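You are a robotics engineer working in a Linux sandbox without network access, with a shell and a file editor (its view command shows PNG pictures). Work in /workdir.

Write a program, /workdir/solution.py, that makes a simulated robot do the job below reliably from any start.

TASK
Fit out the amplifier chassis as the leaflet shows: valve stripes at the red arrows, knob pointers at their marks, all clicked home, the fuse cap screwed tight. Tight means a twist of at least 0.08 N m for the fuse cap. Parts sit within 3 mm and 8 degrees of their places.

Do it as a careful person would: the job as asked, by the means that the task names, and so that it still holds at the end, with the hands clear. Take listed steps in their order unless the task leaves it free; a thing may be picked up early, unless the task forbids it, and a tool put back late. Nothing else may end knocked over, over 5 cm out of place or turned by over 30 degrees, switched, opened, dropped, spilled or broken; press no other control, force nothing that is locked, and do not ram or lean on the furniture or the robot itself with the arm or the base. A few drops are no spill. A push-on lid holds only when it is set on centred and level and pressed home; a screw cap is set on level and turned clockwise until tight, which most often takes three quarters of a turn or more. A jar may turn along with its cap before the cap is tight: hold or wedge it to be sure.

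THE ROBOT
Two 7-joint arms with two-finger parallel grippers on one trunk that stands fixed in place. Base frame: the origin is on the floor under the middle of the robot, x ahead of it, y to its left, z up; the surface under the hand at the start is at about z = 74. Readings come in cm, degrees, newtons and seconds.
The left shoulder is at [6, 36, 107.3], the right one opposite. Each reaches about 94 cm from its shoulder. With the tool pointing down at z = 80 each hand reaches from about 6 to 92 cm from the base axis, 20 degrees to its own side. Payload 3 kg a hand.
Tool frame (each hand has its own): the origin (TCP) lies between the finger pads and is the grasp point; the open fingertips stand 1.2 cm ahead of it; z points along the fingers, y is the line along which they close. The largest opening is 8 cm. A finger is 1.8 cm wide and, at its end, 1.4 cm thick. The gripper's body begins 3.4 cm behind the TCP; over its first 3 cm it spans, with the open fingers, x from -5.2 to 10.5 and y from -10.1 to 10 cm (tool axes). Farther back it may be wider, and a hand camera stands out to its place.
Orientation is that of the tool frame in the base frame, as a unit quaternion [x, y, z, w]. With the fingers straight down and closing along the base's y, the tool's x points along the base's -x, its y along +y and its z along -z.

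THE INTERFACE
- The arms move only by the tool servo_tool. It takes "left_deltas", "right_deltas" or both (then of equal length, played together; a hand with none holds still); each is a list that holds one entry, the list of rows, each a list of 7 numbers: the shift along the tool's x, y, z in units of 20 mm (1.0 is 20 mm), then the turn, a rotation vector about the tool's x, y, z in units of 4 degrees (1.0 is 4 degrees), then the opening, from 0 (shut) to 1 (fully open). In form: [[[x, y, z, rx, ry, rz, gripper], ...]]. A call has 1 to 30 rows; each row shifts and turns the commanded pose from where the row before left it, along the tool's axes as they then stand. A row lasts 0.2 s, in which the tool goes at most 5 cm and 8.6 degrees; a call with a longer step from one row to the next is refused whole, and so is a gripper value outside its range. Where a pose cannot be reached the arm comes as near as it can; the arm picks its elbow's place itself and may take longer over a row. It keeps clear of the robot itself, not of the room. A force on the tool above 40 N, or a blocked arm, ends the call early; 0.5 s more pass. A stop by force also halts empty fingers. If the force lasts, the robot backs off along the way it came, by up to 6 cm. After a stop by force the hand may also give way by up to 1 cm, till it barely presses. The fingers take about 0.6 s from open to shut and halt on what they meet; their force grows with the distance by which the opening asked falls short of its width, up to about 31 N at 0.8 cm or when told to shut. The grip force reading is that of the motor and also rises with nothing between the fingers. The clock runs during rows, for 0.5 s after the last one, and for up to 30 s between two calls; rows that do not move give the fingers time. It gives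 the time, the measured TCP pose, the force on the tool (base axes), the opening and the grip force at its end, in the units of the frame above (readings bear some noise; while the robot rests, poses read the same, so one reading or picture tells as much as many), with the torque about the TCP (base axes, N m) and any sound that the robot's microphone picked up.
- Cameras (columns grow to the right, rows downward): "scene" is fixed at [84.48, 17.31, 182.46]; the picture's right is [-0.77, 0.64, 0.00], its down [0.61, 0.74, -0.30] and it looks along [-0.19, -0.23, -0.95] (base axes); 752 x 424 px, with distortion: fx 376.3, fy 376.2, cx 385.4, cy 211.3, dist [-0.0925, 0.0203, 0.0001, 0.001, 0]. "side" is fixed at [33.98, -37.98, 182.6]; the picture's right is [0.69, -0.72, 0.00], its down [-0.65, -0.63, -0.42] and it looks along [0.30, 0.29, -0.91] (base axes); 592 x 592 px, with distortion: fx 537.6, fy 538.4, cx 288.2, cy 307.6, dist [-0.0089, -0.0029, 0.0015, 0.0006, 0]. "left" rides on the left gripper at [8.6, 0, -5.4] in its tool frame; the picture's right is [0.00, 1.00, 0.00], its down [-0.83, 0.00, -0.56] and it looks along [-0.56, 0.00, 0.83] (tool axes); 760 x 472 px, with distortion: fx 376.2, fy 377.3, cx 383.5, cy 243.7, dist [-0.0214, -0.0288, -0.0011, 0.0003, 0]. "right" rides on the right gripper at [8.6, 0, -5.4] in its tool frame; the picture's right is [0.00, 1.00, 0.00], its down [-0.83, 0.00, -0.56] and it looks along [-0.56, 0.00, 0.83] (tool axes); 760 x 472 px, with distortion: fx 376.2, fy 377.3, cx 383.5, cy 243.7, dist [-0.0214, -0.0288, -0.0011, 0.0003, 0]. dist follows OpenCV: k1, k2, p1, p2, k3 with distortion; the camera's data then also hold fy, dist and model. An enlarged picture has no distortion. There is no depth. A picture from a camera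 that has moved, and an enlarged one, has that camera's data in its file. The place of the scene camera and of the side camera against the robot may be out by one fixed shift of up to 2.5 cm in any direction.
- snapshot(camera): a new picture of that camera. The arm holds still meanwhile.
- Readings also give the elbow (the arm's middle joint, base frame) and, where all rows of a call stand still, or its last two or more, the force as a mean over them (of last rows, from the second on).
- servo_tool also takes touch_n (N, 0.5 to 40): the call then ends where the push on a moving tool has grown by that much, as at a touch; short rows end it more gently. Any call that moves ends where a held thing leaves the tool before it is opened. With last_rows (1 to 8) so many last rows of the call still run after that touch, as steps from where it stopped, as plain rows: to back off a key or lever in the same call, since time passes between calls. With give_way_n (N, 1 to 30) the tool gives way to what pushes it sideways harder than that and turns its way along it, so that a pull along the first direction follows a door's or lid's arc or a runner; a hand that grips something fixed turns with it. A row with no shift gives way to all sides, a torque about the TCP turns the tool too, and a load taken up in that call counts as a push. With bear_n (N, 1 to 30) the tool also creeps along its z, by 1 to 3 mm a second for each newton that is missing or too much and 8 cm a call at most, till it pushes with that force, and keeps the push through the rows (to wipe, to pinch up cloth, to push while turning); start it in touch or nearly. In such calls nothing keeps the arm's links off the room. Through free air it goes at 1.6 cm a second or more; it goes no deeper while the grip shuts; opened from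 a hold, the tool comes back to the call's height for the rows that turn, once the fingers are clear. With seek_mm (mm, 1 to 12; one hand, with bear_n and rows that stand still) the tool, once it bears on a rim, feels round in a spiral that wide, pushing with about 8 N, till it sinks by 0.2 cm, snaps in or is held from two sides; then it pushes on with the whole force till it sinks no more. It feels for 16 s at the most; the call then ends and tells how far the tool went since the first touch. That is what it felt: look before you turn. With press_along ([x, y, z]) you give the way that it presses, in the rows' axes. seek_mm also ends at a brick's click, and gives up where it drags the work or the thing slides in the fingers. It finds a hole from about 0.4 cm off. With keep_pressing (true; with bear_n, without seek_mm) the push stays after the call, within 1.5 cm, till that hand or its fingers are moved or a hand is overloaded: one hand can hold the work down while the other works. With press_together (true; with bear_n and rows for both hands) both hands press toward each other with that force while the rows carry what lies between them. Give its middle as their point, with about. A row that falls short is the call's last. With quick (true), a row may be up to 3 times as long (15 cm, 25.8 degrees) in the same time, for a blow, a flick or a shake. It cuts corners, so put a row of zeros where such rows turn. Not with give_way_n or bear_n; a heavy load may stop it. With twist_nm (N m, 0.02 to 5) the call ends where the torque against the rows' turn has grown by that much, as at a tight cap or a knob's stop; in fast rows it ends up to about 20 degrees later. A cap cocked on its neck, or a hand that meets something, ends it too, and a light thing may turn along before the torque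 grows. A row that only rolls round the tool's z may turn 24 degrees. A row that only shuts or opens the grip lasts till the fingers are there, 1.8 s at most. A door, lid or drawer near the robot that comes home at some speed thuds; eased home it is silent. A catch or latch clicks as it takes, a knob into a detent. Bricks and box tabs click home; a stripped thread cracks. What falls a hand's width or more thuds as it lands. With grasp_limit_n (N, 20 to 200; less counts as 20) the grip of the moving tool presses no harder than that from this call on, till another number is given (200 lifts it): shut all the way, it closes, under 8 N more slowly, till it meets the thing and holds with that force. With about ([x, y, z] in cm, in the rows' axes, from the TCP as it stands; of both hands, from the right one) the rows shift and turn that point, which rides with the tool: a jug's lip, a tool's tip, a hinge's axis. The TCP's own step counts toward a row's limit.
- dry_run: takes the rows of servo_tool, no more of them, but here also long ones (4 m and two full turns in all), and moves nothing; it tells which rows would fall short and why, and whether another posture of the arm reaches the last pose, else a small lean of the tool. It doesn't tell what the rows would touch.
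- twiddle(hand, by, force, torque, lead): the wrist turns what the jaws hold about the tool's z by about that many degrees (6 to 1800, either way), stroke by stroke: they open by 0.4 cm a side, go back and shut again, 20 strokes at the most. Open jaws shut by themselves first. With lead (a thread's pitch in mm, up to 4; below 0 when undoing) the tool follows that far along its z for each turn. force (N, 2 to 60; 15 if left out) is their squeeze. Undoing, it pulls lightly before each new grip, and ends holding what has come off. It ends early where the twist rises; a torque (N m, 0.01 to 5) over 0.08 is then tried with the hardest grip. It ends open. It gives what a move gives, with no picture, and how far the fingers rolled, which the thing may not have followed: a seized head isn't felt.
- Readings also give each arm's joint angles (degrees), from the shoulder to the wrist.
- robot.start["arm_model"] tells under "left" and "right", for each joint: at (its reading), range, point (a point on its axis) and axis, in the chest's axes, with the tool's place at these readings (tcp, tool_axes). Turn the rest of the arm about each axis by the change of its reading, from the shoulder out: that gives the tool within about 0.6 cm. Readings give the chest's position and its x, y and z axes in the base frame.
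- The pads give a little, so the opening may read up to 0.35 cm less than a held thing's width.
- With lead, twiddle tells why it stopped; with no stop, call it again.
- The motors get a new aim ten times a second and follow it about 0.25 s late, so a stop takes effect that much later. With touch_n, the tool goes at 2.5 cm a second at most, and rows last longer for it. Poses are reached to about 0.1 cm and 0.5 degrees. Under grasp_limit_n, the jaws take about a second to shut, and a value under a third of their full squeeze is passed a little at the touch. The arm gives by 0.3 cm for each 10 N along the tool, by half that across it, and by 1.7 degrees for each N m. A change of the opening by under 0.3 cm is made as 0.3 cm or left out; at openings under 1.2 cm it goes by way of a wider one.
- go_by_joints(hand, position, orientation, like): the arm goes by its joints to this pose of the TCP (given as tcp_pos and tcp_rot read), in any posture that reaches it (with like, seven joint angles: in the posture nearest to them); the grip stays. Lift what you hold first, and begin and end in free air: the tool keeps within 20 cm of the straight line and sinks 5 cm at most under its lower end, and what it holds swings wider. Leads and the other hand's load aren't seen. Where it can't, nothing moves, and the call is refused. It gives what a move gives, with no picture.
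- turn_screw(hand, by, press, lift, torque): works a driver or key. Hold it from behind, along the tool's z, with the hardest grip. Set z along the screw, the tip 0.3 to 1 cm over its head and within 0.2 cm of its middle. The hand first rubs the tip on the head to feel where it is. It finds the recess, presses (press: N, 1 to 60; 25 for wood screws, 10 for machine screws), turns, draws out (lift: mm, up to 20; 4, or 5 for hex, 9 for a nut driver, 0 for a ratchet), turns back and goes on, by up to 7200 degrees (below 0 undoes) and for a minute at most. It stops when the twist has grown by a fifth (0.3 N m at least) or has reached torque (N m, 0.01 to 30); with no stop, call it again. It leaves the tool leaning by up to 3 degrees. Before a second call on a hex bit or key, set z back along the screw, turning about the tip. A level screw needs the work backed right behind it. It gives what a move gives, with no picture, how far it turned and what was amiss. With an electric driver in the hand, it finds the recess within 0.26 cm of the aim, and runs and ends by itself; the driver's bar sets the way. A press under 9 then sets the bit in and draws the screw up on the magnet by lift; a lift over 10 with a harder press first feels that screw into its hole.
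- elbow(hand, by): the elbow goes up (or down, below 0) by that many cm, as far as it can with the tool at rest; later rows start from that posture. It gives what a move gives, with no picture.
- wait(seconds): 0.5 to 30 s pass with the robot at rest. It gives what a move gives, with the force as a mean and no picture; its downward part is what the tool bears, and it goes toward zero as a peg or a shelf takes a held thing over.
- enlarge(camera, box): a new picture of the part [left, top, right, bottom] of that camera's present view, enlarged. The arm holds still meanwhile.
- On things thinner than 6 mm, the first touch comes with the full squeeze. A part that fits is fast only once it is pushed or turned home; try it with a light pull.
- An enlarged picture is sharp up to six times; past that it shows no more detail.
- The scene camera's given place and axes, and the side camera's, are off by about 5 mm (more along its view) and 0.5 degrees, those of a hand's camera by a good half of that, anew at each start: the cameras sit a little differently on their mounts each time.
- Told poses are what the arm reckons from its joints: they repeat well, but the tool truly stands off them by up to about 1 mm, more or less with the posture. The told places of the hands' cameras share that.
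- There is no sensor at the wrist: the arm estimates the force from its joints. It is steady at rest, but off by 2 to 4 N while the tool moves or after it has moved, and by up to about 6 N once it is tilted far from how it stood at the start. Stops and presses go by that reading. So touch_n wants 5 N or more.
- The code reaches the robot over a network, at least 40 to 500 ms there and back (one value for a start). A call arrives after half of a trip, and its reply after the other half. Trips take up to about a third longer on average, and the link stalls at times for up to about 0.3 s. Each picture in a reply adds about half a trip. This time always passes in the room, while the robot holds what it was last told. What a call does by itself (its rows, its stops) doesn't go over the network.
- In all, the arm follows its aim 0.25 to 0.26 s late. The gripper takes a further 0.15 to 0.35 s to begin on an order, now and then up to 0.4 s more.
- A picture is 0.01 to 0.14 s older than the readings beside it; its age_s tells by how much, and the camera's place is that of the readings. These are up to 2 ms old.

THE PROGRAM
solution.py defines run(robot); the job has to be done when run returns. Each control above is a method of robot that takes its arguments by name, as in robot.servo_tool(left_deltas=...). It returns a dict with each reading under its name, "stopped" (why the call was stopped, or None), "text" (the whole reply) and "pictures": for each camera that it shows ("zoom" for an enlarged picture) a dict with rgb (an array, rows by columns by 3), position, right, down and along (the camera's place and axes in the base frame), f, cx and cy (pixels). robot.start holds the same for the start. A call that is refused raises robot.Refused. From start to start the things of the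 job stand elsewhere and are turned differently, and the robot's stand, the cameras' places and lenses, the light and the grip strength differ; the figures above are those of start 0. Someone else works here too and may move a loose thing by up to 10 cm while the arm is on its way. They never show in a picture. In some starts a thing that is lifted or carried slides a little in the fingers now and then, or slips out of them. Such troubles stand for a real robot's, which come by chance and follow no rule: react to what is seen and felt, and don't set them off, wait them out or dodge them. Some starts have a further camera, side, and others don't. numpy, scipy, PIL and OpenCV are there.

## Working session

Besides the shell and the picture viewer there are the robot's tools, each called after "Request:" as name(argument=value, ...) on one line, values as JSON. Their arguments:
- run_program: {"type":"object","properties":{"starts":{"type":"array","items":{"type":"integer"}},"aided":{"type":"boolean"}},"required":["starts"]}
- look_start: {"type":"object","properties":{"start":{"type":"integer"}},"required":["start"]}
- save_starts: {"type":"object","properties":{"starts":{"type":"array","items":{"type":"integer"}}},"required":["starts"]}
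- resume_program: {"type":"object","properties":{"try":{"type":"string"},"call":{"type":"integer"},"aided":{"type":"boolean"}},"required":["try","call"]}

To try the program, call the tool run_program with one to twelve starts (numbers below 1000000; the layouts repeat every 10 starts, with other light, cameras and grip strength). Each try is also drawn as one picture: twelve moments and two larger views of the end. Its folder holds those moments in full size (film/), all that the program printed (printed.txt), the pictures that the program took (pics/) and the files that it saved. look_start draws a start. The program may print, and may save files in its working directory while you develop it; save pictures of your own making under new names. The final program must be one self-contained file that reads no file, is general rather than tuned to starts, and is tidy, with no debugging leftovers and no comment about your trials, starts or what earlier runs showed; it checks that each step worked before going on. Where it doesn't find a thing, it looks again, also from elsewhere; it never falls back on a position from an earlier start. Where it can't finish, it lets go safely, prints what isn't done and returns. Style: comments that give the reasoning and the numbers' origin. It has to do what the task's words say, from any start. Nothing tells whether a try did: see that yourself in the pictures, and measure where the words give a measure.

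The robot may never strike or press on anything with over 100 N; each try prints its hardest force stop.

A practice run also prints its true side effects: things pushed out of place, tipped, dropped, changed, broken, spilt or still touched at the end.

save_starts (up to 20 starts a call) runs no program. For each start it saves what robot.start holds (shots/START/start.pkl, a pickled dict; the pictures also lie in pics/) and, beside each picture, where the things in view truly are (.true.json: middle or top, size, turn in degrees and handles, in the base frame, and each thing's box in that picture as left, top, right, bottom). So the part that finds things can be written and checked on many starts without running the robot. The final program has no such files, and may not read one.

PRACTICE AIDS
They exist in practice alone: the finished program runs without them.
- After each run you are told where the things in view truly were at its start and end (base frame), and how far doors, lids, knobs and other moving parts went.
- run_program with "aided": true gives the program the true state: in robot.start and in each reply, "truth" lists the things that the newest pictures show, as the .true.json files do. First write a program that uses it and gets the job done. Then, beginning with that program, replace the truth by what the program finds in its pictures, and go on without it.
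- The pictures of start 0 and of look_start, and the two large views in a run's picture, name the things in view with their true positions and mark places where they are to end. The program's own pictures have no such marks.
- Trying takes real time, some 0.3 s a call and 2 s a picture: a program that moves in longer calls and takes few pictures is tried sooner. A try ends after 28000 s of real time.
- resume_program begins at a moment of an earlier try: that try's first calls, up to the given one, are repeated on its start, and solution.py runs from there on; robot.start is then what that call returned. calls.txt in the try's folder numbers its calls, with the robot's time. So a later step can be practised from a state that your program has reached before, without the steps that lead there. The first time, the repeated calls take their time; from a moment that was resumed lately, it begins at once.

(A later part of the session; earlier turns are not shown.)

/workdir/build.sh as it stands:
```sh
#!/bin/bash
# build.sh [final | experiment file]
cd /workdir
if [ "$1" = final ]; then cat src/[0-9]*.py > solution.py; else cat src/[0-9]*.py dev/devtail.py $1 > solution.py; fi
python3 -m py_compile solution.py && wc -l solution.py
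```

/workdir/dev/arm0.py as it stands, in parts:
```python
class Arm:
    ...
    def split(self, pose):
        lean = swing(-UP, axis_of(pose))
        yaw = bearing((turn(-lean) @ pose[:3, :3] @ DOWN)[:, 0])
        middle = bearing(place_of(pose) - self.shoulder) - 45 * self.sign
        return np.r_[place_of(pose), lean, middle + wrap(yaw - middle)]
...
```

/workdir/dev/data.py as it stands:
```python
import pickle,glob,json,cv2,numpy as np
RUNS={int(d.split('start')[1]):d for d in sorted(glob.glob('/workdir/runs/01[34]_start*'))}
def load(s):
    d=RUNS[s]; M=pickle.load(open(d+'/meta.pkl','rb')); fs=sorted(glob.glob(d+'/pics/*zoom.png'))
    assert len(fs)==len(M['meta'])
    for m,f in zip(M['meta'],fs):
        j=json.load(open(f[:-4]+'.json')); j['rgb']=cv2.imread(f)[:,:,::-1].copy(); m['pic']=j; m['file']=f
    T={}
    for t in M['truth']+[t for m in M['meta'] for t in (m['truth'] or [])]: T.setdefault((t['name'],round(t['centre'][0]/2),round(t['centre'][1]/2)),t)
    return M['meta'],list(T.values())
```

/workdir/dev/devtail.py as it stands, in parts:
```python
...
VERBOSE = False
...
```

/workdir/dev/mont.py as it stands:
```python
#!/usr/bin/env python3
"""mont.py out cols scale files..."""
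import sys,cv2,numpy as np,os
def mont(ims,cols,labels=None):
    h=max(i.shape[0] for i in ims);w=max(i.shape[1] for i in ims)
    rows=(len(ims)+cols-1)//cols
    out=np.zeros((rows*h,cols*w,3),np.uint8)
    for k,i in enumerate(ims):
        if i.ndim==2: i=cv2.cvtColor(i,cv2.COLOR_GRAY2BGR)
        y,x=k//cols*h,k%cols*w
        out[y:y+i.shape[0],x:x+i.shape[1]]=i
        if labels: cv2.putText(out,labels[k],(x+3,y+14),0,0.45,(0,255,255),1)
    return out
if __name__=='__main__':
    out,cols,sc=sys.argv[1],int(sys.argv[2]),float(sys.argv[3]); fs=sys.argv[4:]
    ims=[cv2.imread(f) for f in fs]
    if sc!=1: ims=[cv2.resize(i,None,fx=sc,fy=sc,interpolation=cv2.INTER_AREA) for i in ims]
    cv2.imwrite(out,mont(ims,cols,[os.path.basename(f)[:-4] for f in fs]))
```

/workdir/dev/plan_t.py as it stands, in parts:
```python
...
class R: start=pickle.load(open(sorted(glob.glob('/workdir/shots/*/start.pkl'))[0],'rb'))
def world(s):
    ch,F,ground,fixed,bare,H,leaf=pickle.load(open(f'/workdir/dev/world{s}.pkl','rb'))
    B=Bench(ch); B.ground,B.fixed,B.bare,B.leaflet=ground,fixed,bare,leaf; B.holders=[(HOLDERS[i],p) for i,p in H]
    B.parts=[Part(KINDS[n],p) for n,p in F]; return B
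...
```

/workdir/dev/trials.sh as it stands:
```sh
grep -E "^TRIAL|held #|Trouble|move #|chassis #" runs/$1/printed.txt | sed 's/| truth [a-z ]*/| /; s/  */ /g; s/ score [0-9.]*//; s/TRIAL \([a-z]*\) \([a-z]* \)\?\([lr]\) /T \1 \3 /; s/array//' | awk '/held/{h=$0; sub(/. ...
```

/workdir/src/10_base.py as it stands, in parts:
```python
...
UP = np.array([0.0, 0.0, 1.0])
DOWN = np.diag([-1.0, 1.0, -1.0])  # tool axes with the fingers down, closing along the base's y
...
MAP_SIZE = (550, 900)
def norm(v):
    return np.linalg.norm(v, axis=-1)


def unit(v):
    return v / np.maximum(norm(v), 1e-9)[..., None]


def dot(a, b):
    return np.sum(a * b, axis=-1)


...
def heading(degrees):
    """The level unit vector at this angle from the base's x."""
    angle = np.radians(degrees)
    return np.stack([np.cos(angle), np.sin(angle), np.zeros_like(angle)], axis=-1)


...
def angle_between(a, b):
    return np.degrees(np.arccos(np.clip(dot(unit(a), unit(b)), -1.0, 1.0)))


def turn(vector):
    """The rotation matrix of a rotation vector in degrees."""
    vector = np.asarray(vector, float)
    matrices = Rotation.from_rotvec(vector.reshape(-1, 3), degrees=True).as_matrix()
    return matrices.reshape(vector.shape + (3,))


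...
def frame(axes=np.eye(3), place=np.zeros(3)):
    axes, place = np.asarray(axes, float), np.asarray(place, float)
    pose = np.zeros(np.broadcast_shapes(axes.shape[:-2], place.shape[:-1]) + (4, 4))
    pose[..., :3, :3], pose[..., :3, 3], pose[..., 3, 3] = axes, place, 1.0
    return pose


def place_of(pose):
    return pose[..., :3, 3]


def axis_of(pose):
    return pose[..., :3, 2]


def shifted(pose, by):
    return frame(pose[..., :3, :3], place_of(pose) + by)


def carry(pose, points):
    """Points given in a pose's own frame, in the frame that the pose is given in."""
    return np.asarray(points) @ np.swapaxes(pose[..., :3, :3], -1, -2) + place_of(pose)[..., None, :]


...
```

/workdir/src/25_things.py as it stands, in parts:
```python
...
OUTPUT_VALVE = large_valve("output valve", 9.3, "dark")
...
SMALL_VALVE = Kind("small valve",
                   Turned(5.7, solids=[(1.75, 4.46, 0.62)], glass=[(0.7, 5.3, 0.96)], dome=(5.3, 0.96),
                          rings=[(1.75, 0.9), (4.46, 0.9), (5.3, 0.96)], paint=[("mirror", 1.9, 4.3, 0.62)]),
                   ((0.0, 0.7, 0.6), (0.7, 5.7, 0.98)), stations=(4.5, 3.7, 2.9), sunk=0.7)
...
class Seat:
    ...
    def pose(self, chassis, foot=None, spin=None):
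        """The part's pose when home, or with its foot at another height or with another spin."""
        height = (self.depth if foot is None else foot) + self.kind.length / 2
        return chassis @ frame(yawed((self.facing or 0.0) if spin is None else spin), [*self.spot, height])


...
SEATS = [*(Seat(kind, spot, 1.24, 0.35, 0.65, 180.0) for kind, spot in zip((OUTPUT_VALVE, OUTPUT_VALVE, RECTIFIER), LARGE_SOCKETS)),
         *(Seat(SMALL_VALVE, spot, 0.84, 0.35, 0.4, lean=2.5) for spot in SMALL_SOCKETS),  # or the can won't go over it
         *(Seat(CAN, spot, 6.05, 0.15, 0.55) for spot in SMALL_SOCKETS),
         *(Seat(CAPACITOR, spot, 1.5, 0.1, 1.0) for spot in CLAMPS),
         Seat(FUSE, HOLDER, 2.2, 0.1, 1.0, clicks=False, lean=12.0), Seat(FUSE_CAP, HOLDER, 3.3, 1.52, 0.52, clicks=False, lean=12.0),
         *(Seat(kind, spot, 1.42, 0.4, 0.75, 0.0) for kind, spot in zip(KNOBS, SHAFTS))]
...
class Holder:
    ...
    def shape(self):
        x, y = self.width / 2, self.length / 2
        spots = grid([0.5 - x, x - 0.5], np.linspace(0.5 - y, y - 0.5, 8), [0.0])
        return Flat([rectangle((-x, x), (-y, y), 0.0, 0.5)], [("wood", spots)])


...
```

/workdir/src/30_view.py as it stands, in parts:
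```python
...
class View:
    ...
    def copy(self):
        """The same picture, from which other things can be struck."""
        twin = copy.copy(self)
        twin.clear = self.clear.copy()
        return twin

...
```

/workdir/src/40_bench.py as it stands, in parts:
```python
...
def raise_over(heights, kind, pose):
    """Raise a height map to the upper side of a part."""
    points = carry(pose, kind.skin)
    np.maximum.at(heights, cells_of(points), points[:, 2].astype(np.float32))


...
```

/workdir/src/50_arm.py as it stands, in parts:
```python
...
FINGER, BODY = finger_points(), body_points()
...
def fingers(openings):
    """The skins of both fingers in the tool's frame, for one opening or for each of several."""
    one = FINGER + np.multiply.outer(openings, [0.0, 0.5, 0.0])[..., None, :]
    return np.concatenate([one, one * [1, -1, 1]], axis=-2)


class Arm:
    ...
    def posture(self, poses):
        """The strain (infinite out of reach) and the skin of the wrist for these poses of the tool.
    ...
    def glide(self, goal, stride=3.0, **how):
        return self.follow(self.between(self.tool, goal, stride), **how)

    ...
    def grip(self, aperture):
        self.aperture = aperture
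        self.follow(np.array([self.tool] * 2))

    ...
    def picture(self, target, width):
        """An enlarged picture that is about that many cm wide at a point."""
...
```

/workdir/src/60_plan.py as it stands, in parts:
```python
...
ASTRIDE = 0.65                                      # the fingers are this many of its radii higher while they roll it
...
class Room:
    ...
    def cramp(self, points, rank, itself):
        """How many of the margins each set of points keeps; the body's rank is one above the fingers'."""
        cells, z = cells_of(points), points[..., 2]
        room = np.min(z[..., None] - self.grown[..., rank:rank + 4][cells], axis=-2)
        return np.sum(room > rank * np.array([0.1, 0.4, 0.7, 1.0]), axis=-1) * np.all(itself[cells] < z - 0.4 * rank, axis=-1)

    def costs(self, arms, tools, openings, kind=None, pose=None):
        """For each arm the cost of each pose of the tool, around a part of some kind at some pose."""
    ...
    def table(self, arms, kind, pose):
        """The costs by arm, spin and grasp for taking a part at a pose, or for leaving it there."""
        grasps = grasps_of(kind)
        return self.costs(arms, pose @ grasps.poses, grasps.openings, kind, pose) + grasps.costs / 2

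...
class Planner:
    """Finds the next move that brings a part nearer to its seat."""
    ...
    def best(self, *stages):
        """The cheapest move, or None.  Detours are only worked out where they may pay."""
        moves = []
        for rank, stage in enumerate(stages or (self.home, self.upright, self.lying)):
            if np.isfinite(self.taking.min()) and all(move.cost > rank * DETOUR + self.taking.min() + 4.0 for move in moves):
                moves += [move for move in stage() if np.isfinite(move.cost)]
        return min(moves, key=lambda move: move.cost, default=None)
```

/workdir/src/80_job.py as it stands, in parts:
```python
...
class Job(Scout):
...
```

View /workdir/runs/017_start13/film/00_0s.png

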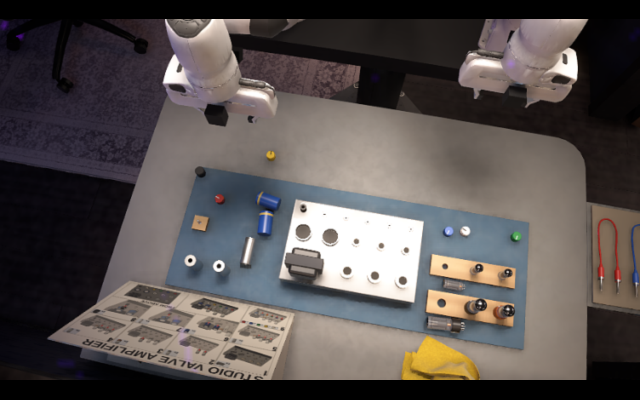

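```bash
cd /workdir && export OMP_NUM_THREADS=1 && ls dev/world*.pkl && cat dev/env.py && cat > dev/p3.py <<'EOF'
exec(open('/workdir/dev/plan_t.py').read().split("if __name__")[0])
np.set_printoptions(precision=2)
s=int(sys.argv[1]); B=world(s); job=Job(R); job.bench=B
v=[p for p in B.parts if p.kind is OUTPUT_VALVE]; v.sort(key=lambda p:p.tilt)
v[0].seat=SEATS[0]; v[0].pose=SEATS[0].pose(B.chassis); p=v[1]
sm=[q for q in B.parts if q.kind is SMALL_VALVE and q.tilt>45][0]; B.parts.remove(sm)
print(p.place,p.tilt,[ (h.width,place_of(q)) for h,q in B.holders])
base=p.pose.copy()
for x in (89.5,89.6,89.75,89.9):
    p.pose=shifted(base,[x-base[0,3],0,0])
    P=Planner(B,job.arms,p,SEATS[1]); m=P.best()
    print(x,P.taking.min(),P.roll,m and (m.cost,axis_of(m.start),m.opening))
    P.pose=shifted(P.pose,-P.roll)
    for r in (1.5,2.0,2.5,3.0):
        roll=np.array([r,0,0.]); pose=shifted(P.pose,roll)
        astride = shifted(P.pose @ P.grasps.poses, ASTRIDE * P.kind.radius * UP)
        a=P.room.table(P.arms,P.kind,pose); b=P.room.costs(P.arms,astride,P.grasps.openings)
        print('   ',r,a.min(),b.min(),np.maximum(a,b).min(),np.isfinite(a).sum(),np.isfinite(b).sum())
EOF
python3 dev/p3.py 3
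```

```text
dev/world0.pkl
dev/world1.pkl
dev/world11.pkl
dev/world14.pkl
dev/world17.pkl
dev/world2.pkl
dev/world3.pkl
dev/world4.pkl
dev/world5.pkl
dev/world6.pkl
dev/world7.pkl
dev/world8.pkl
dev/world9.pkl
import sys,glob,time; sys.path.insert(0,'/workdir/dev')
from data import load,RUNS
from mont import mont
for f in sorted(glob.glob('/workdir/src/[0-9]*.py')): exec(compile(open(f).read(),f,'exec'))
class FakeArm:
    def __init__(s,side): s.side=side; s.mount=np.eye(4); s.white=np.ones(3); s.tool=None
def views_of(s):
    M,T=load(s); arms={k:FakeArm(k) for k in('left','right')}; V=[]
    for m in M:
        v=View(m['pic'],arms[m['side']],m['target']); v.tag=m['tag']; v.tool=m['tool']; v.file=m['file']; v.target=m['target']
        for sg in(-1,1): v.hide(carry(m['tool'],np.r_[corners((-1.1,1.1),(sg*3.9,sg*5.6),(1.35,-1)),corners((-1.3,1.3),(sg*3.9,sg*7),(-3.5,-2))]))
        V.append(v)
    return V,T,arms
def draw(v,items,gain=1.0):
    im=np.ascontiguousarray((255*np.clip(v.rgb[:,:,::-1]*gain/255.,0,1)**0.8).astype(np.uint8))
    for shape,pose,*c in items:
        X,T,w=v.outline(shape,pose[None])
        for u in v.project(X[0][w[0]>0]):
            if abs(u).max()<3000: cv2.circle(im,(int(u[0]*16),int(u[1]*16)),20,c[0] if c else (0,255,0),-1,cv2.LINE_AA,4)
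    return im
def crop(v,im,X,cm,size=260):
    u=v.project(np.array([X]))[0]; h=cm*v.f/norm(X-place_of(v.camera))/2; k=size/(2*h)
    return cv2.warpAffine(im,np.array([[k,0,-(u[0]-h)*k],[0,k,-(u[1]-h)*k]]),(size,size),flags=cv2.INTER_AREA if k<1 else cv2.INTER_CUBIC)
import os; DEBUG=os.environ.get('DEBUG')
[89.79 23.   76.36] 91.88090457327199 [(3.6, array([ 75.96, -40.09,  76.03])), (5.0, array([75.99, 28.85, 76.03])), (5.4, array([85.06, 28.85, 76.09]))]
89.5 25.193162900201063 [ 2.    0.09 -0.  ] (np.float64(58.15361465282544), array([ 0.39,  0.05, -0.92]), np.float64(3.5599999999999996))
    1.5 inf 6.575843079139535 inf 0 42
    2.0 20.211778986550215 6.575843079139535 20.211778986550215 1 42
    2.5 21.88277966236322 6.575843079139535 21.88277966236322 1 42
    3.0 inf 6.575843079139535 inf 0 42
89.6 27.450207070521422 [ 2.5   0.11 -0.  ] (np.float64(60.19039590499571), array([ 0.45,  0.05, -0.89]), np.float64(3.5599999999999996))
    1.5 inf 6.674458354588683 inf 0 42
    2.0 inf 6.674458354588683 inf 0 42
    2.5 21.9691981873233 6.674458354588683 21.9691981873233 1 42
    3.0 inf 6.674458354588683 inf 0 42
89.75 27.586866217254155 [ 2.5   0.11 -0.  ] (np.float64(60.33223417886749), array([ 0.45,  0.05, -0.89]), np.float64(3.5599999999999996))
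    1.5 inf 6.8260024412065246 inf 0 43
    2.0 inf 6.8260024412065246 inf 0 43
    2.5 22.107671425867387 6.8260024412065246 22.107671425867387 1 43
    3.0 inf 6.8260024412065246 inf 0 43
89.9 23.58539137781574 [ 1.5   0.07 -0.  ] (np.float64(55.44169246155455), array([ 0.39,  0.05, -0.92]), np.float64(3.5599999999999996))
    1.5 19.099354979889434 6.981881576221268 19.099354979889434 1 43
    2.0 21.80051216331357 6.981881576221268 21.80051216331357 1 43
    2.5 inf 6.981881576221268 inf 0 43
    3.0 inf 6.981881576221268 inf 0 43
```

```bash
cd /workdir && export OMP_NUM_THREADS=1 && cat > dev/p4.py <<'EOF'
exec(open('/workdir/dev/plan_t.py').read().split("if __name__")[0])
np.set_printoptions(precision=2)
print(R.start['arm_model']['left']['range'])
s=3; B=world(s); job=Job(R); job.bench=B
v=[p for p in B.parts if p.kind is OUTPUT_VALVE]; v.sort(key=lambda p:p.tilt)
v[0].seat=SEATS[0]; v[0].pose=SEATS[0].pose(B.chassis); p=v[1]
sm=[q for q in B.parts if q.kind is SMALL_VALVE and q.tilt>45][0]; B.parts.remove(sm)
P=Planner(B,job.arms,p,SEATS[1]); base=shifted(P.pose,-P.roll); arm=job.arms[0]; room=P.room
def reach(poses):
    along=axis_of(poses); flange=place_of(poses)-20.7*along; forearm=unit(flange-arm.shoulder)
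    for _ in range(8):
        back = unit(dot(forearm, along)[..., None] * along - forearm); wrist = flange + 8.8 * back
        reach, out = norm(wrist - arm.shoulder), unit((wrist - arm.shoulder) * [1, 1, 0])
        bend = np.arccos(np.clip((reach ** 2 + 39.28 ** 2 - 32.66 ** 2) / (2 * reach * 39.28), -1, 1))
        pitch = (np.arccos((wrist - arm.shoulder)[..., 2] / reach) + bend + np.radians(12.1))[..., None]
        forearm = np.sin(pitch) * out + np.cos(pitch) * UP
    return reach
for x in (89.6,90.5,91,91.5,92,92.5):
    pose=shifted(base,[x-base[0,3],0,0]); T=pose@P.grasps.poses; sh=T.shape[:2]; T=T.reshape(-1,4,4); O=np.broadcast_to(P.grasps.openings,sh).ravel(); C=np.broadcast_to(P.grasps.costs,sh).ravel()
    itself=np.zeros(MAP_SIZE,np.float32); raise_over(itself,p.kind,pose)
    r=reach(T); ok=(r<72.3)&(axis_of(T)[:,2]<-0.5)
    f=room.cramp(carry(T,fingers(O)),0,itself); b=room.cramp(carry(T,BODY),1,itself)
    print(x,[(round(r[k],2),round(np.degrees(np.arcsin(axis_of(T[k])[0]))),round(np.degrees(np.arcsin(axis_of(T[k])[1]))),int(f[k]),int(b[k]),round(C[k],1),round(T[k,1,3],1),int(np.isfinite(arm.posture(T[k])[0]))) for k in np.flatnonzero(ok&(f>0))][:12])
EOF
python3 dev/p4.py | sed 's/np.float64//g'
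```

```text
[[-164.0, 164.0], [-99.0, 99.0], [-164.0, 164.0], [6.0, 174.0], [-164.0, 164.0], [-33.0, 179.0], [-209.0, 119.0]]
89.6 []
90.5 []
91 []
91.5 [((72.11), 23, 3, 1, 2, (10.4), (19.8), 0), ((71.86), 23, 3, 1, 2, (10.4), (20.8), 0), ((72.24), 20, 3, 1, 3, (8.2), (22.9), 0), ((71.47), 23, 3, 1, 2, (8.2), (22.9), 0), ((72.15), 20, 3, 1, 3, (10.4), (22.9), 0), ((71.37), 23, 3, 1, 2, (10.4), (22.9), 0), ((71.71), 20, -12, 1, 2, (6.8), (23.2), 0), ((72.11), 23, 3, 1, 2, (10.4), (19.8), 0), ((71.86), 23, 3, 1, 2, (10.4), (20.8), 0), ((72.24), 20, 3, 1, 2, (8.2), (22.9), 0), ((71.47), 23, 3, 1, 1, (8.2), (22.9), 0), ((72.15), 20, 3, 1, 2, (10.4), (22.9), 0)]
92 [((71.87), 27, 3, 1, 1, (10.4), (19.8), 0), ((71.63), 27, 3, 1, 1, (10.4), (20.8), 0), ((71.95), 23, 3, 1, 2, (8.2), (22.9), 0), ((71.85), 23, 3, 1, 2, (10.4), (22.9), 0), ((71.14), 27, 3, 1, 1, (10.4), (22.9), 0), ((72.19), 20, -12, 1, 2, (6.8), (23.2), 0), ((71.87), 27, 3, 1, 1, (10.4), (19.8), 0), ((71.63), 27, 3, 1, 1, (10.4), (20.8), 0), ((71.95), 23, 3, 1, 2, (8.2), (22.9), 0), ((71.85), 23, 3, 1, 2, (10.4), (22.9), 0), ((71.14), 27, 3, 1, 1, (10.4), (22.9), 1), ((72.19), 20, -12, 1, 2, (6.8), (23.2), 0)]
92.5 [((72.09), 27, 3, 2, 1, (10.4), (20.8), 0), ((71.61), 27, 3, 2, 1, (10.4), (22.9), 0), ((72.09), 27, 3, 2, 1, (10.4), (20.8), 0), ((71.61), 27, 3, 2, 1, (10.4), (22.9), 0)]
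```

```bash
cd /workdir && cat > dev/x_nip.py <<'EOF'
def experiment(robot):
    global VERBOSE
    L, Rr = Arm(robot, 'left'), Arm(robot, 'right')
    def truth(name, near):
        return min((t for t in robot.truth if name in t['name']), key=lambda t: norm(np.subtract(t['centre'][:2], near)))
    def nip(arm, name, near, along, lean, dig, radius, shift=0.0):
        t = truth(name, near); c = np.array(t['centre'], float) + [0.05, 0.05, 0.1] + shift * heading(along)
        x = heading(along); y = np.cross(-UP, x)
        axes = turn(x * lean) @ np.transpose([x, y, -UP])
        tool = frame(axes, c + axes[:, 2] * (dig - 1.2))
        arm.aperture = 2 * radius + 0.8
        arm.glide(frame(arm.tool[:3, :3], [*arm.tool[:2, 3], max(arm.tool[2, 3], 84)]))
        arm.glide(shifted(tool, 12 * UP) if norm(place_of(arm.tool) - c) > 15 else shifted(tool, 4 * UP))
        arm.glide(shifted(tool, 3 * UP)); why = arm.glide(tool, 0.3, touch_n=7.0)
        e = place_of(arm.tool) - place_of(tool)
        arm.grip(0.0); o0 = arm.opening
        arm.glide(shifted(arm.tool, 1.0 * UP), 0.4); o1 = arm.opening
        os_ = []
        for k in range(3):
            arm.reply = robot.wait(seconds=4); os_.append(arm.opening)
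        arm.picture(c, 14); z = truth(name, near)['centre']
        print('NIP', name, 'lean', lean, axis_of(tool), 'dig', dig, 'err', e, why and why[:30], 'openings', o0, o1, os_, 'grip', arm.reply[arm.side + '_grip_force'], 'centre', t['centre'], z, flush=True)
        arm.glide(shifted(arm.tool, -0.9 * UP), 0.2, touch_n=5.0); arm.grip(2 * radius + 0.8); arm.glide(shifted(arm.tool, 5 * UP)); arm.picture(c, 14)
    robot.wait(seconds=8); L.picture(np.array([60., 23, 76]), 40)
    for dig in (-0.6, -0.75, -0.5):
        nip(L, 'output', (89.6, 23.1), -88.0, -16.0, dig, 1.38, 1.5)
    L.glide(shifted(L.tool, 15 * UP)); L.glide(L.home)
    for dig in (-0.2, -0.4, -0.6, -0.8):
        nip(Rr, 'capacitor', (67.4, -24.1), 79.0, 0.0, dig, 1.75)
EOF
./build.sh dev/x_nip.py && python3 - <<'EOF'
exec(open('/workdir/dev/env.py').read())
x=heading(-88.0); y=np.cross(-UP,x); print((turn(x*-16)@np.transpose([x,y,-UP])).round(2), np.linalg.det(np.transpose([x,y,-UP])))
EOF
```

```text
2064 solution.py
[[ 0.03 -0.96 -0.28]
 [-1.   -0.03 -0.01]
 [ 0.    0.28 -0.96]] 1.0000000000000002
```

```bash
cd /workdir && sed -i 's/-88.0, -16.0, dig/-88.0, 16.0, dig/' dev/x_nip.py && ./build.sh dev/x_nip.py
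```

```text
2064 solution.py
```

Request:
run_program(starts=[13], aided=true)

```text
start 13: the program ran to its end; ended at 207 s after 102 calls; force stops 0; side effects: none; picture: runs/019_start13/film.png
truly, at the start (base frame, cm): amplifier chassis middle [76.5, -1.0, 80.1], turned -90.0 degrees; glass fuse middle [76.0, -40.0, 76.4], turned -90.0 degrees; small valve middle [76.0, 36.0, 78.1], turned -90.0 degrees; screening can middle [80.9, -26.2, 76.2], turned -21.0 degrees; small valve middle [76.0, 29.0, 78.1], turned -90.0 degrees; screening can middle [86.5, -31.0, 78.0], turned -90.0 degrees; small valve middle [80.2, 24.5, 75.8], turned 89.0 degrees; screening can middle [86.5, -38.0, 78.0], turned -90.0 degrees; output valve middle [85.0, 29.0, 79.7], turned -65.0 degrees; output valve middle [89.8, 23.1, 76.3], turned -87.0 degrees; rectifier valve middle [85.0, 36.0, 78.9], turned -55.0 degrees; filter capacitor middle [73.3, -23.5, 76.5], turned 49.0 degrees; filter capacitor middle [67.4, -24.1, 76.5], turned -5.0 degrees; red pointer knob middle [68.9, -36.7, 75.7], turned 161.0 degrees; blue pointer knob middle [67.0, 22.0, 75.7], turned -115.0 degrees; green pointer knob middle [65.3, 39.3, 75.7], turned -107.0 degrees
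truly, at the end (base frame, cm): amplifier chassis middle [76.5, -1.0, 80.1], turned -90.0 degrees; glass fuse middle [76.0, -40.0, 76.4], turned -90.0 degrees; small valve middle [76.0, 36.0, 78.1], turned -90.0 degrees; screening can middle [80.9, -26.6, 76.1], turned -90.0 degrees; small valve middle [76.0, 29.0, 78.1], turned -90.0 degrees; screening can middle [86.5, -31.0, 78.0], turned -90.0 degrees; small valve middle [79.9, 24.5, 75.8], turned 179.0 degrees; screening can middle [86.5, -38.0, 78.0], turned -90.0 degrees; output valve middle [96.4, 32.1, 75.5], turned 8.0 degrees; output valve middle [97.3, 23.2, 75.6], turned 174.0 degrees; rectifier valve middle [85.0, 36.0, 78.9], turned -55.0 degrees; filter capacitor middle [72.6, -23.7, 76.5], turned 85.0 degrees; filter capacitor middle [66.4, -23.9, 76.5], turned 170.0 degrees; red pointer knob middle [68.9, -36.7, 75.7], turned 161.0 degrees; blue pointer knob middle [67.0, 22.0, 75.7], turned -115.0 degrees; green pointer knob middle [65.3, 39.3, 75.7], turned -107.0 degrees
uch_n': 5.0} p=[67.53, -24.18, 79.55] F=[1.1, 1.3, 0.5] o=0.0 g=27.4
    #64 t=133 r {'touch_n': 7.0} p=[67.21, -24.06, 79.44] F=[1.4, 1.4, 1.3] o=4.3 g=0.0 stopped in row 9 (right hand): the force on the tool changed by as much as was asked; the commanded pose now lies on the row's line, as far along as the tool got
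    #67 t=140 r {'seconds': 4} p=[67.15, -24.07, 80.44] F=[0.9, 0.4, -2.0] o=0.0 g=27.8
    #68 t=145 r {'seconds': 4} p=[67.15, -24.07, 80.44] F=[0.9, 0.4, -2.1] o=0.0 g=28.4
    #69 t=150 r {'seconds': 4} p=[67.15, -24.07, 80.44] F=[0.9, 0.4, -2.1] o=0.0 g=28.2
NIP capacitor lean 0.0 [ 0.  0. -1.] dig -0.4 err [ 0.06 -0.01  1.24] stopped in row 9 (right hand): openings 0.0 0.0 [0.0, 0.0, 0.0] grip 28.2 centre [67.1, -24.1, 76.5] [67.1, -24.1, 76.5]
    #71 t=152 r {'touch_n': 5.0} p=[67.17, -24.05, 79.52] F=[1.7, 0.4, -0.2] o=0.0 g=28.2
    #78 t=159 r {'touch_n': 7.0} p=[67.24, -24.11, 79.46] F=[0.9, 0.0, 0.4] o=4.3 g=0.1 stopped in row 9 (right hand): the force on the tool changed by as much as was asked; the commanded pose now lies on the row's line, as far along as the tool got
    #81 t=166 r {'seconds': 4} p=[67.18, -24.08, 80.41] F=[2.3, 0.4, -2.1] o=0.0 g=27.6
    #82 t=171 r {'seconds': 4} p=[67.18, -24.08, 80.41] F=[2.3, 0.3, -2.2] o=0.0 g=27.9
    #83 t=176 r {'seconds': 4} p=[67.18, -24.08, 80.41] F=[2.4, 0.3, -2.2] o=0.0 g=28.2
NIP capacitor lean 0.0 [ 0.  0. -1.] dig -0.6 err [ 0.09 -0.06  1.06] stopped in row 9 (right hand): openings 0.0 0.0 [0.0, 0.0, 0.0] grip 28.2 centre [67.1, -24.1, 76.5] [66.9, -24.0, 76.6]
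    #85 t=178 r {'touch_n': 5.0} p=[67.17, -24.09, 79.52] F=[1.6, 0.4, 0.3] o=0.0 g=28.0
    #92 t=186 r {'touch_n': 7.0} p=[67.18, -24.01, 79.44] F=[0.3, -0.1, 1.0] o=4.26 g=0.0 stopped in row 11 (right hand): the force on the tool changed by as much as was asked; the commanded pose now lies on the row's line, as far along as the tool got
    #95 t=194 r {'seconds': 4} p=[67.07, -24.06, 80.41] F=[1.2, 1.0, -1.8] o=0.0 g=25.5
    #96 t=198 r {'seconds': 4} p=[67.07, -24.06, 80.41] F=[1.3, 1.1, -1.7] o=0.0 g=25.5
    #97 t=203 r {'seconds': 4} p=[67.07, -24.06, 80.41] F=[1.2, 1.0, -1.8] o=0.0 g=25.7
NIP capacitor lean 0.0 [ 0.  0. -1.] dig -0.8 err [0.03 0.04 0.84] stopped in row 11 (right hand) openings 0.0 0.0 [0.0, 0.0, 0.0] grip 25.7 centre [67.1, -24.1, 76.5] [66.6, -24.0, 76.6]
    #99 t=205 r {'touch_n': 5.0} p=[67.09, -24.09, 79.51] F=[2.2, 0.4, 0.9] o=0.0 g=25.6
RESULT None troubles 0 t=207 real=128 calls=102
```

```bash
cd /workdir && grep -v "seconds" runs/019_start13/printed.txt | cut -c1-260 | head -24; ls runs/019_start13/film
```

```text
    #6 t=18 l {'touch_n': 7.0} p=[89.42, 21.62, 78.3] F=[-0.5, 0.5, 1.5] o=3.61 g=0.1 stopped in row 10 (left hand): the force on the tool changed by as much as was asked; the commanded pose now lies on the row's line, as far along as the tool got
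NIP output lean 16.0 [ 0.28  0.01 -0.96] dig -0.6 err [ 0.01 -0.01  0.17] stopped in row 10 (left hand): openings 0.0 0.0 [0.0, 0.0, 0.0] grip 26.6 centre [89.8, 23.1, 76.3] [91.4, 23.2, 76.3]
    #13 t=37 l {'touch_n': 5.0} p=[89.38, 21.63, 78.41] F=[0.3, 0.0, 0.8] o=0.0 g=26.3 stopped in row 5 (left hand): the force on the tool changed by as much as was asked; the commanded pose now lies on the row's line, as far along as the tool got
    #20 t=45 l {'touch_n': 7.0} p=[84.51, 27.52, 81.54] F=[0.7, 0.6, 1.0] o=3.59 g=0.0
NIP output lean 16.0 [ 0.28  0.01 -0.96] dig -0.75 err [-0.06 -0.01 -0.13] None openings 0.0 0.0 [0.0, 0.0, 0.0] grip 27.9 centre [85.0, 29.0, 79.7] [97.2, 23.2, 75.6]
    #27 t=64 l {'touch_n': 5.0} p=[84.54, 27.51, 81.72] F=[-1.6, -0.7, 1.7] o=0.0 g=27.3 stopped in row 5 (left hand): the force on the tool changed by as much as was asked; the commanded pose now lies on the row's line, as far along as the tool got
    #34 t=72 l {'touch_n': 7.0} p=[84.7, 27.59, 81.29] F=[0.3, 0.0, 1.1] o=3.59 g=0.3
NIP output lean 16.0 [ 0.28  0.01 -0.96] dig -0.5 err [-0.03 -0.04 -0.14] None openings 0.0 0.0 [0.0, 0.0, 0.0] grip 27.9 centre [85.1, 29.1, 79.7] [97.3, 23.2, 75.6]
    #41 t=90 l {'touch_n': 5.0} p=[84.66, 27.61, 81.35] F=[-0.9, -0.1, 1.9] o=0.0 g=28.1
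    #50 t=107 r {'touch_n': 7.0} p=[67.55, -24.15, 79.47] F=[0.9, 0.3, 2.5] o=4.3 g=0.1 stopped in row 8 (right hand): the force on the tool changed by as much as was asked; the commanded pose now lies on the row's line, as far along as the tool got
NIP capacitor lean 0.0 [ 0.  0. -1.] dig -0.2 err [0.   0.   1.37] stopped in row 8 (right hand): openings 0.0 0.0 [0.0, 0.0, 0.0] grip 26.8 centre [67.5, -24.2, 76.6] [67.3, -24.1, 76.6]
    #57 t=126 r {'touch_n': 5.0} p=[67.53, -24.18, 79.55] F=[1.1, 1.3, 0.5] o=0.0 g=27.4
    #64 t=133 r {'touch_n': 7.0} p=[67.21, -24.06, 79.44] F=[1.4, 1.4, 1.3] o=4.3 g=0.0 stopped in row 9 (right hand): the force on the tool changed by as much as was asked; the commanded pose now lies on the row's line, as far along as the tool got
NIP capacitor lean 0.0 [ 0.  0. -1.] dig -0.4 err [ 0.06 -0.01  1.24] stopped in row 9 (right hand): openings 0.0 0.0 [0.0, 0.0, 0.0] grip 28.2 centre [67.1, -24.1, 76.5] [67.1, -24.1, 76.5]
    #71 t=152 r {'touch_n': 5.0} p=[67.17, -24.05, 79.52] F=[1.7, 0.4, -0.2] o=0.0 g=28.2
    #78 t=159 r {'touch_n': 7.0} p=[67.24, -24.11, 79.46] F=[0.9, 0.0, 0.4] o=4.3 g=0.1 stopped in row 9 (right hand): the force on the tool changed by as much as was asked; the commanded pose now lies on the row's line, as far along as the tool got
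NIP capacitor lean 0.0 [ 0.  0. -1.] dig -0.6 err [ 0.09 -0.06  1.06] stopped in row 9 (right hand): openings 0.0 0.0 [0.0, 0.0, 0.0] grip 28.2 centre [67.1, -24.1, 76.5] [66.9, -24.0, 76.6]
    #85 t=178 r {'touch_n': 5.0} p=[67.17, -24.09, 79.52] F=[1.6, 0.4, 0.3] o=0.0 g=28.0
    #92 t=186 r {'touch_n': 7.0} p=[67.18, -24.01, 79.44] F=[0.3, -0.1, 1.0] o=4.26 g=0.0 stopped in row 11 (right hand): the force on the tool changed by as much as was asked; the commanded pose now lies on the row's line, as far along as the tool got
NIP capacitor lean 0.0 [ 0.  0. -1.] dig -0.8 err [0.03 0.04 0.84] stopped in row 11 (right hand) openings 0.0 0.0 [0.0, 0.0, 0.0] grip 25.7 centre [67.1, -24.1, 76.5] [66.6, -24.0, 76.6]
    #99 t=205 r {'touch_n': 5.0} p=[67.09, -24.09, 79.51] F=[2.2, 0.4, 0.9] o=0.0 g=25.6
RESULT None troubles 0 t=207 real=128 calls=102
00_0s.png
01_14s.png
02_35s.png
03_46s.png
04_67s.png
05_79s.png
06_100s.png
07_114s.png
08_141s.png
09_159s.png
10_194s.png
11_207s.png
```

View /workdir/runs/019_start13/film.png

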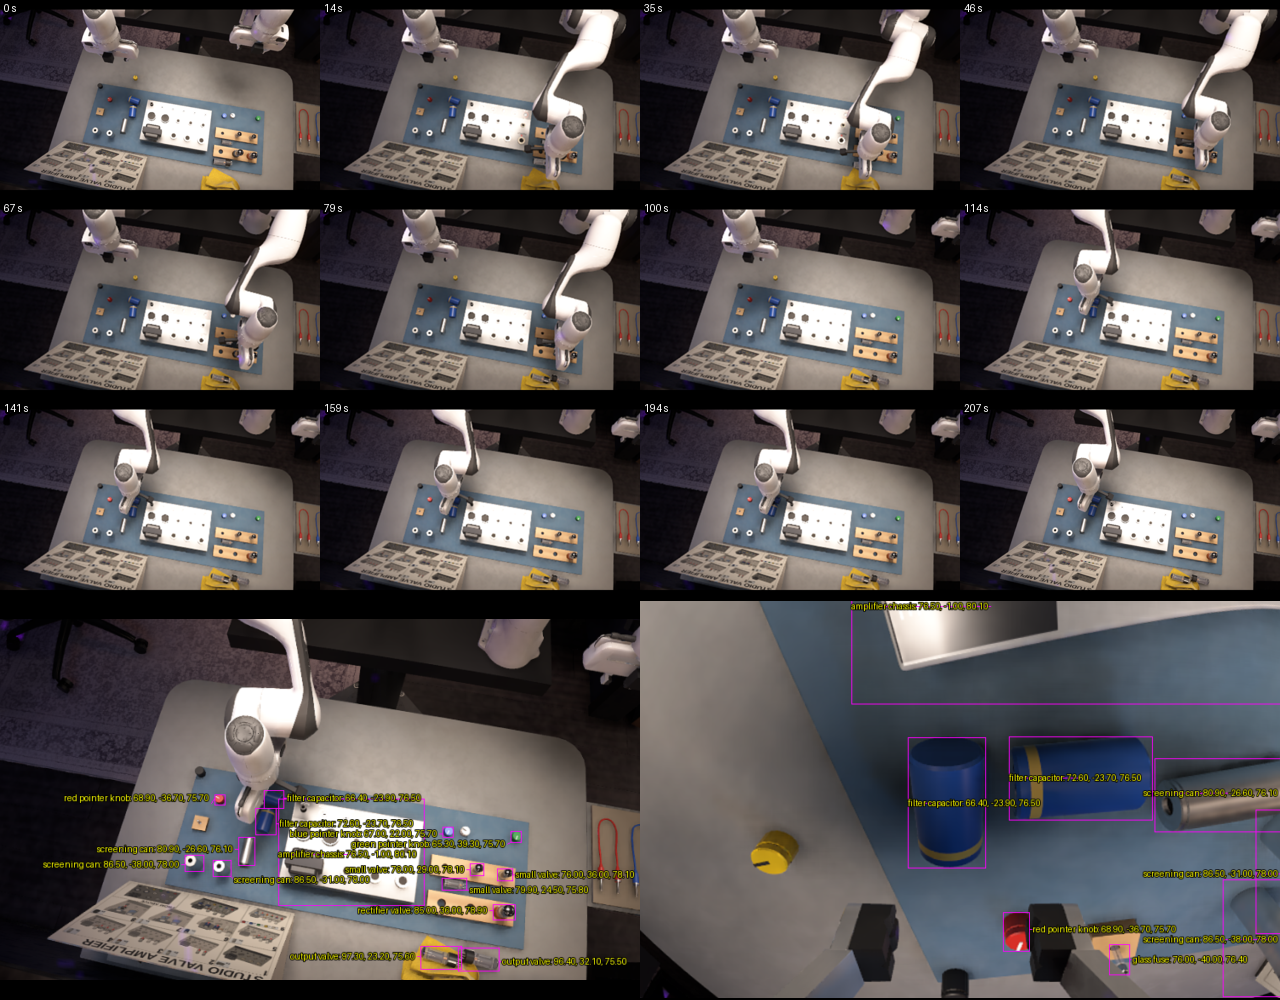

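```bash
cd /workdir && python3 - <<'EOF'
import json,glob,collections
c=collections.Counter()
for f in glob.glob('shots/*/pics/*.true.json')+glob.glob('start0/pics/*.true.json'):
    d=json.load(open(f)); d=d if isinstance(d,list) else d.get('things',d)
    for t in d: c[t['name']]+=1
print(c)
EOF
cat > dev/x_reach.py <<'EOF'
def experiment(robot):
    L = arm = Arm(robot, 'left')
    def reach(poses):
        along=axis_of(poses); flange=place_of(poses)-20.7*along; forearm=unit(flange-arm.shoulder)
        for _ in range(8):
            back = unit(dot(forearm, along)[..., None] * along - forearm); wrist = flange + 8.8 * back
            reach, out = norm(wrist - arm.shoulder), unit((wrist - arm.shoulder) * [1, 1, 0])
            bend = np.arccos(np.clip((reach ** 2 + 39.28 ** 2 - 32.66 ** 2) / (2 * reach * 39.28), -1, 1))
            pitch = (np.arccos((wrist - arm.shoulder)[..., 2] / reach) + bend + np.radians(12.1))[..., None]
            forearm = np.sin(pitch) * out + np.cos(pitch) * UP
        return reach
    L.aperture = 0.0
    for along in (-88.0, 92.0):
        x = heading(along); axes = turn([0, -24.0, 0]) @ np.transpose([x, np.cross(-UP, x), -UP])
        L.glide(frame(axes, [80, 15, 100])); L.glide(frame(axes, [88, 18, 92])); L.glide(frame(axes, [90, 20, 81]))
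        for px in np.arange(91.0, 93.6, 0.3):
            T = frame(axes, [px, 20, 81]); why = L.glide(T, 0.3)
            print(along, round(px, 1), round(float(reach(T)), 2), place_of(L.tool) - place_of(T), round(float(angle_between(axis_of(L.tool), axis_of(T))), 1), L.reply['left_joint angles'], L.reply['left_ft_force'], why)
        L.glide(frame(axes, [88, 18, 92])); L.glide(frame(axes, [80, 15, 100]))
    # is the rack loose?  push its near end sideways with a fingertip
    L.glide(frame(DOWN, [70, 22, 100])); axes = turn([0, -20.0, 0]) @ DOWN
    L.glide(frame(axes, [71, 22, 90])); L.glide(frame(axes, [71, 22, 78])); L.glide(frame(axes, [71.2, 22.3, 76.7]), 0.3, touch_n=7.0)
    L.picture(np.array([76., 24, 76]), 25)
    for k in range(4):
        why = L.glide(shifted(L.tool, [0.5, 0, 0]), 0.1, touch_n=12.0); print('push', place_of(L.tool), L.reply['left_ft_force'], why)
    L.picture(np.array([76., 24, 76]), 25)
EOF
./build.sh dev/x_reach.py
```

```text
Counter({'small valve': 240, 'screening can': 240, 'output valve': 160, 'filter capacitor': 160, 'amplifier chassis': 80, 'glass fuse': 80, 'rectifier valve': 80, 'red pointer knob': 80, 'blue pointer knob': 80, 'green pointer knob': 80})
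2061 solution.py
```

Request:
run_program(starts=[13], aided=true)

```text
start 13: the program ran to its end; ended at 59 s after 38 calls; force stops 1, the hardest at 40 N; side effects: va mat is still touched; picture: runs/020_start13/film.png
truly, at the start (base frame, cm): amplifier chassis middle [76.5, -1.0, 80.1], turned -90.0 degrees; glass fuse middle [76.0, -40.0, 76.4], turned -90.0 degrees; small valve middle [76.0, 36.0, 78.1], turned -90.0 degrees; screening can middle [80.9, -26.2, 76.2], turned -21.0 degrees; small valve middle [76.0, 29.0, 78.1], turned -90.0 degrees; screening can middle [86.5, -31.0, 78.0], turned -90.0 degrees; small valve middle [80.2, 24.5, 75.8], turned 89.0 degrees; screening can middle [86.5, -38.0, 78.0], turned -90.0 degrees; output valve middle [85.0, 29.0, 79.7], turned -65.0 degrees; output valve middle [89.8, 23.1, 76.3], turned -87.0 degrees; rectifier valve middle [85.0, 36.0, 78.9], turned -55.0 degrees; filter capacitor middle [73.3, -23.5, 76.5], turned 49.0 degrees; filter capacitor middle [67.4, -24.1, 76.5], turned -5.0 degrees; red pointer knob middle [68.9, -36.7, 75.7], turned 161.0 degrees; blue pointer knob middle [67.0, 22.0, 75.7], turned -115.0 degrees; green pointer knob middle [65.3, 39.3, 75.7], turned -107.0 degrees
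truly, at the end (base frame, cm): amplifier chassis middle [76.5, -1.0, 80.1], turned -90.0 degrees; glass fuse middle [76.0, -40.0, 76.4], turned -90.0 degrees; small valve middle [76.0, 36.0, 78.1], turned -90.0 degrees; screening can middle [80.9, -26.8, 76.2], turned -90.0 degrees; small valve middle [76.0, 29.0, 78.1], turned -90.0 degrees; screening can middle [86.5, -31.0, 78.0], turned -90.0 degrees; small valve middle [79.9, 24.5, 75.8], turned 179.0 degrees; screening can middle [86.5, -38.0, 78.0], turned -90.0 degrees; output valve middle [85.0, 29.0, 79.7], turned -65.0 degrees; output valve middle [89.5, 23.1, 76.3], turned -166.0 degrees; rectifier valve middle [85.0, 36.0, 78.9], turned -55.0 degrees; filter capacitor middle [73.3, -23.4, 76.6], turned 96.0 degrees; filter capacitor middle [67.2, -24.1, 76.6], turned 170.0 degrees; red pointer knob middle [68.9, -36.7, 75.7], turned 161.0 degrees; blue pointer knob middle [67.0, 22.0, 75.7], turned -115.0 degrees; green pointer knob middle [65.3, 39.3, 75.7], turned -107.0 degrees
9] [0.0, 0.0, -0.7] None
    #12 t=17 l  p=[92.03, 20.16, 81.1] F=[-0.1, 0.0, -0.8] o=0.0 g=26.0 left hand out of reach, approached as far as the arm can: row 1 (row 1: the arm is stretched; short by 0.5 cm and 0.0 degrees)
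-88.0 93.4 73.32 [-1.37  0.16  0.1 ] 0.4 [13.6, 81.4, -7.5, 31.9, 2.3, 43.0, 104.9] [-0.1, 0.0, -0.8] None
92.0 91.0 71.0 [ 0.01 -0.07 -0.16] 0.3 [3.9, 75.7, 15.7, 43.9, -27.3, 39.2, -65.6] [-0.4, 1.0, -1.2] None
92.0 91.3 71.28 [0.   0.05 0.06] 0.5 [4.6, 77.0, 15.4, 40.8, -27.1, 41.0, -65.6] [0.9, 1.2, -1.0] None
92.0 91.6 71.57 [ 0.    0.   -0.07] 0.4 [5.1, 79.9, 16.1, 35.6, -26.0, 43.3, -67.8] [0.1, 1.2, 1.4] None
92.0 91.9 71.86 [ 0.02 -0.04  0.08] 0.3 [5.9, 82.1, 16.0, 31.3, -25.5, 44.6, -68.6] [-2.2, 0.7, -1.5] None
92.0 92.2 72.15 [-0.27  0.07  0.05] 0.3 [6.8, 84.5, 15.4, 26.7, -24.5, 46.8, -69.3] [-0.6, 0.9, -0.9] None
92.0 92.5 72.44 [-0.53  0.09  0.07] 0.2 [9.3, 83.8, 6.3, 27.3, -14.0, 45.8, -71.5] [0.2, 0.0, -0.6] None
92.0 92.8 72.73 [-0.86  0.1   0.01] 0.3 [9.6, 83.1, 4.9, 28.5, -12.5, 45.3, -71.6] [0.6, -0.1, -2.0] None
    #25 t=38 l  p=[92.07, 20.19, 81.13] F=[0.2, -0.3, -0.8] o=0.0 g=26.0 left hand out of reach, approached as far as the arm can: row 4 (row 4: the arm is stretched; short by 0.5 cm and 0.0 degrees)
92.0 93.1 73.02 [-1.03  0.19  0.13] 0.2 [10.8, 83.7, 0.6, 27.2, -6.7, 45.4, -73.3] [0.2, -0.3, -0.8] None
92.0 93.4 73.32 [-1.33  0.21  0.12] 0.2 [10.8, 83.7, 0.6, 27.2, -6.7, 45.4, -73.2] [0.1, -0.3, -0.9] None
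    #32 t=51 l {'touch_n': 7.0} p=[71.22, 22.2, 77.07] F=[0.8, 0.5, -0.8] o=1.01 g=0.1 stops so far: 1, the hardest at 40 N stopped in row 5 (left hand): the force on the tool passed its limit at 40 N (the readings are from after the stop); the commanded pose is now the measured one
    #34 t=53 l {'touch_n': 12.0} p=[71.7, 22.22, 77.06] F=[-0.9, 0.4, 0.5] o=0.0 g=0.2 stops so far: 1, the hardest at 40 N
push [71.7  22.22 77.06] [-0.9, 0.4, 0.5] None
    #35 t=55 l {'touch_n': 12.0} p=[72.22, 22.24, 77.1] F=[0.4, 0.5, -0.1] o=0.0 g=0.0 stops so far: 1, the hardest at 40 N
push [72.22 22.24 77.1 ] [0.4, 0.5, -0.1] None
    #36 t=57 l {'touch_n': 12.0} p=[72.75, 22.23, 77.04] F=[-2.0, -0.1, 0.3] o=0.0 g=0.2 stops so far: 1, the hardest at 40 N
push [72.75 22.23 77.04] [-2.0, -0.1, 0.3] None
    #37 t=58 l {'touch_n': 12.0} p=[72.97, 22.22, 77.13] F=[-9.6, 0.6, 4.8] o=0.02 g=0.6 stops so far: 1, the hardest at 40 N
push [72.97 22.22 77.13] [-9.6, 0.6, 4.8] None
RESULT None troubles 0 t=58 real=24 calls=38
```

```bash
cd /workdir && cat dev/x_press.py; for r in 018_start10 018_start12 018_start15; do echo == $r; dev/trials.sh $r | grep -E "^T (output|rect|small)" | cut -c1-150 | head -24; done
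```

```text
def experiment(robot):
    job = Job(robot); LAST['job'] = job
    job.locate(); job.survey()
    key = (round((job.bench.chassis[0, 3] - 66.5) / 5), round((job.bench.chassis[1, 3] + 11) / 5))
    todo = {(0, 2): [3, 6], (2, 0): [3, 6], (1, 2): [13, 17], (2, 2): [9, 11, 12], (1, 4): [15, 0]}[key]
    plain = Job.insert
    def insert(self, arm, goal, seat):
        mouth = seat.mouth - seat.depth
        trials = [(0, 0, 0, 'slant'), (0, 0, 0, 'straight')] + [(d * x, d * y, 0, 'slant') for d in (0.1, 0.2, 0.32) for x, y in ((1, 0), (-1, 0), (0, 1), (0, -1))]
        if seat.kind.mark: trials += [(0, 0, s, 'slant') for s in (4, -4, 8, -8, 14, -14)]
        trials += [(0.2, 0.1, 0, 'seek'), (-0.2, -0.1, 0, 'seek'), (0, 0, 0, 'straight'), (0.1, 0, 0, 'straight'), (-0.1, 0, 0, 'straight')]
        for dx, dy, spin, style in trials:
            if style != 'slant' and not seat.clicks: continue
            tool = self.aim(arm, goal @ frame(yawed(spin)), mouth + 1.3, seat); tool = shifted(tool, [dx, dy, 0])
            arm.glide(shifted(tool, (mouth + 0.45) * UP), 0.5)
            if mouth > 3:
                arm.glide(shifted(tool, (mouth - 1.0) * UP), 0.11, touch_n=TOUCH) or arm.glide(shifted(tool, 1.3 * UP), 0.3, touch_n=TOUCH)
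            if arm.tool[2, 3] - tool[2, 3] < 2.8: arm.glide(shifted(tool, -0.6 * UP), 0.11, touch_n=TOUCH)
            light, off, f0 = arm.tool[2, 3] - tool[2, 3], (place_of(arm.tool) - place_of(tool))[:2], arm.reply[arm.side + '_ft_force']
            snap = arm.heard('snap'); hard = None
            if seat.clicks and light < 1.25:
                inward = unit((arm.shoulder - place_of(tool)) * [1, 1, 0]) * (style == 'slant')
                if style == 'seek': arm.follow(np.array([arm.tool] * 6), bear_n=28.0, seek_mm=4.0, press_along=(arm.tool[:3, :3].T @ -UP).tolist())
                else: arm.glide(shifted(arm.tool, (1.7 + light) * (inward / 7.0 - UP)), 0.11, touch_n=PRESS)
                snap = snap or arm.heard('snap'); hard = round(arm.tool[2, 3] - tool[2, 3], 2)
            print(f'TRIAL {seat.kind.name[:8]} {arm.side[0]} d=({dx:.2f},{dy:.2f},{spin}) {style} light {light:.2f} off {off} F {f0} hard {hard} snap {snap} off {(place_of(arm.tool) - place_of(tool))[:2]} F {arm.reply[arm.side + "_ft_force"]}', flush=True)
            for _ in range(3):
                if not arm.glide(frame(arm.tool[:3, :3], [*arm.tool[:2, 3], tool[2, 3] + mouth + 1.3]), 0.3): break
        seat.entered = 1.25
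        plain(self, arm, goal, seat)
    Job.insert = insert
    for k in todo:
        job.fit(SEATS[k])
== 018_start10
== 018_start12
== 018_start15bash: dev/trials.sh: Permission denied
bash: dev/trials.sh: Permission denied
bash: dev/trials.sh: Permission denied
```

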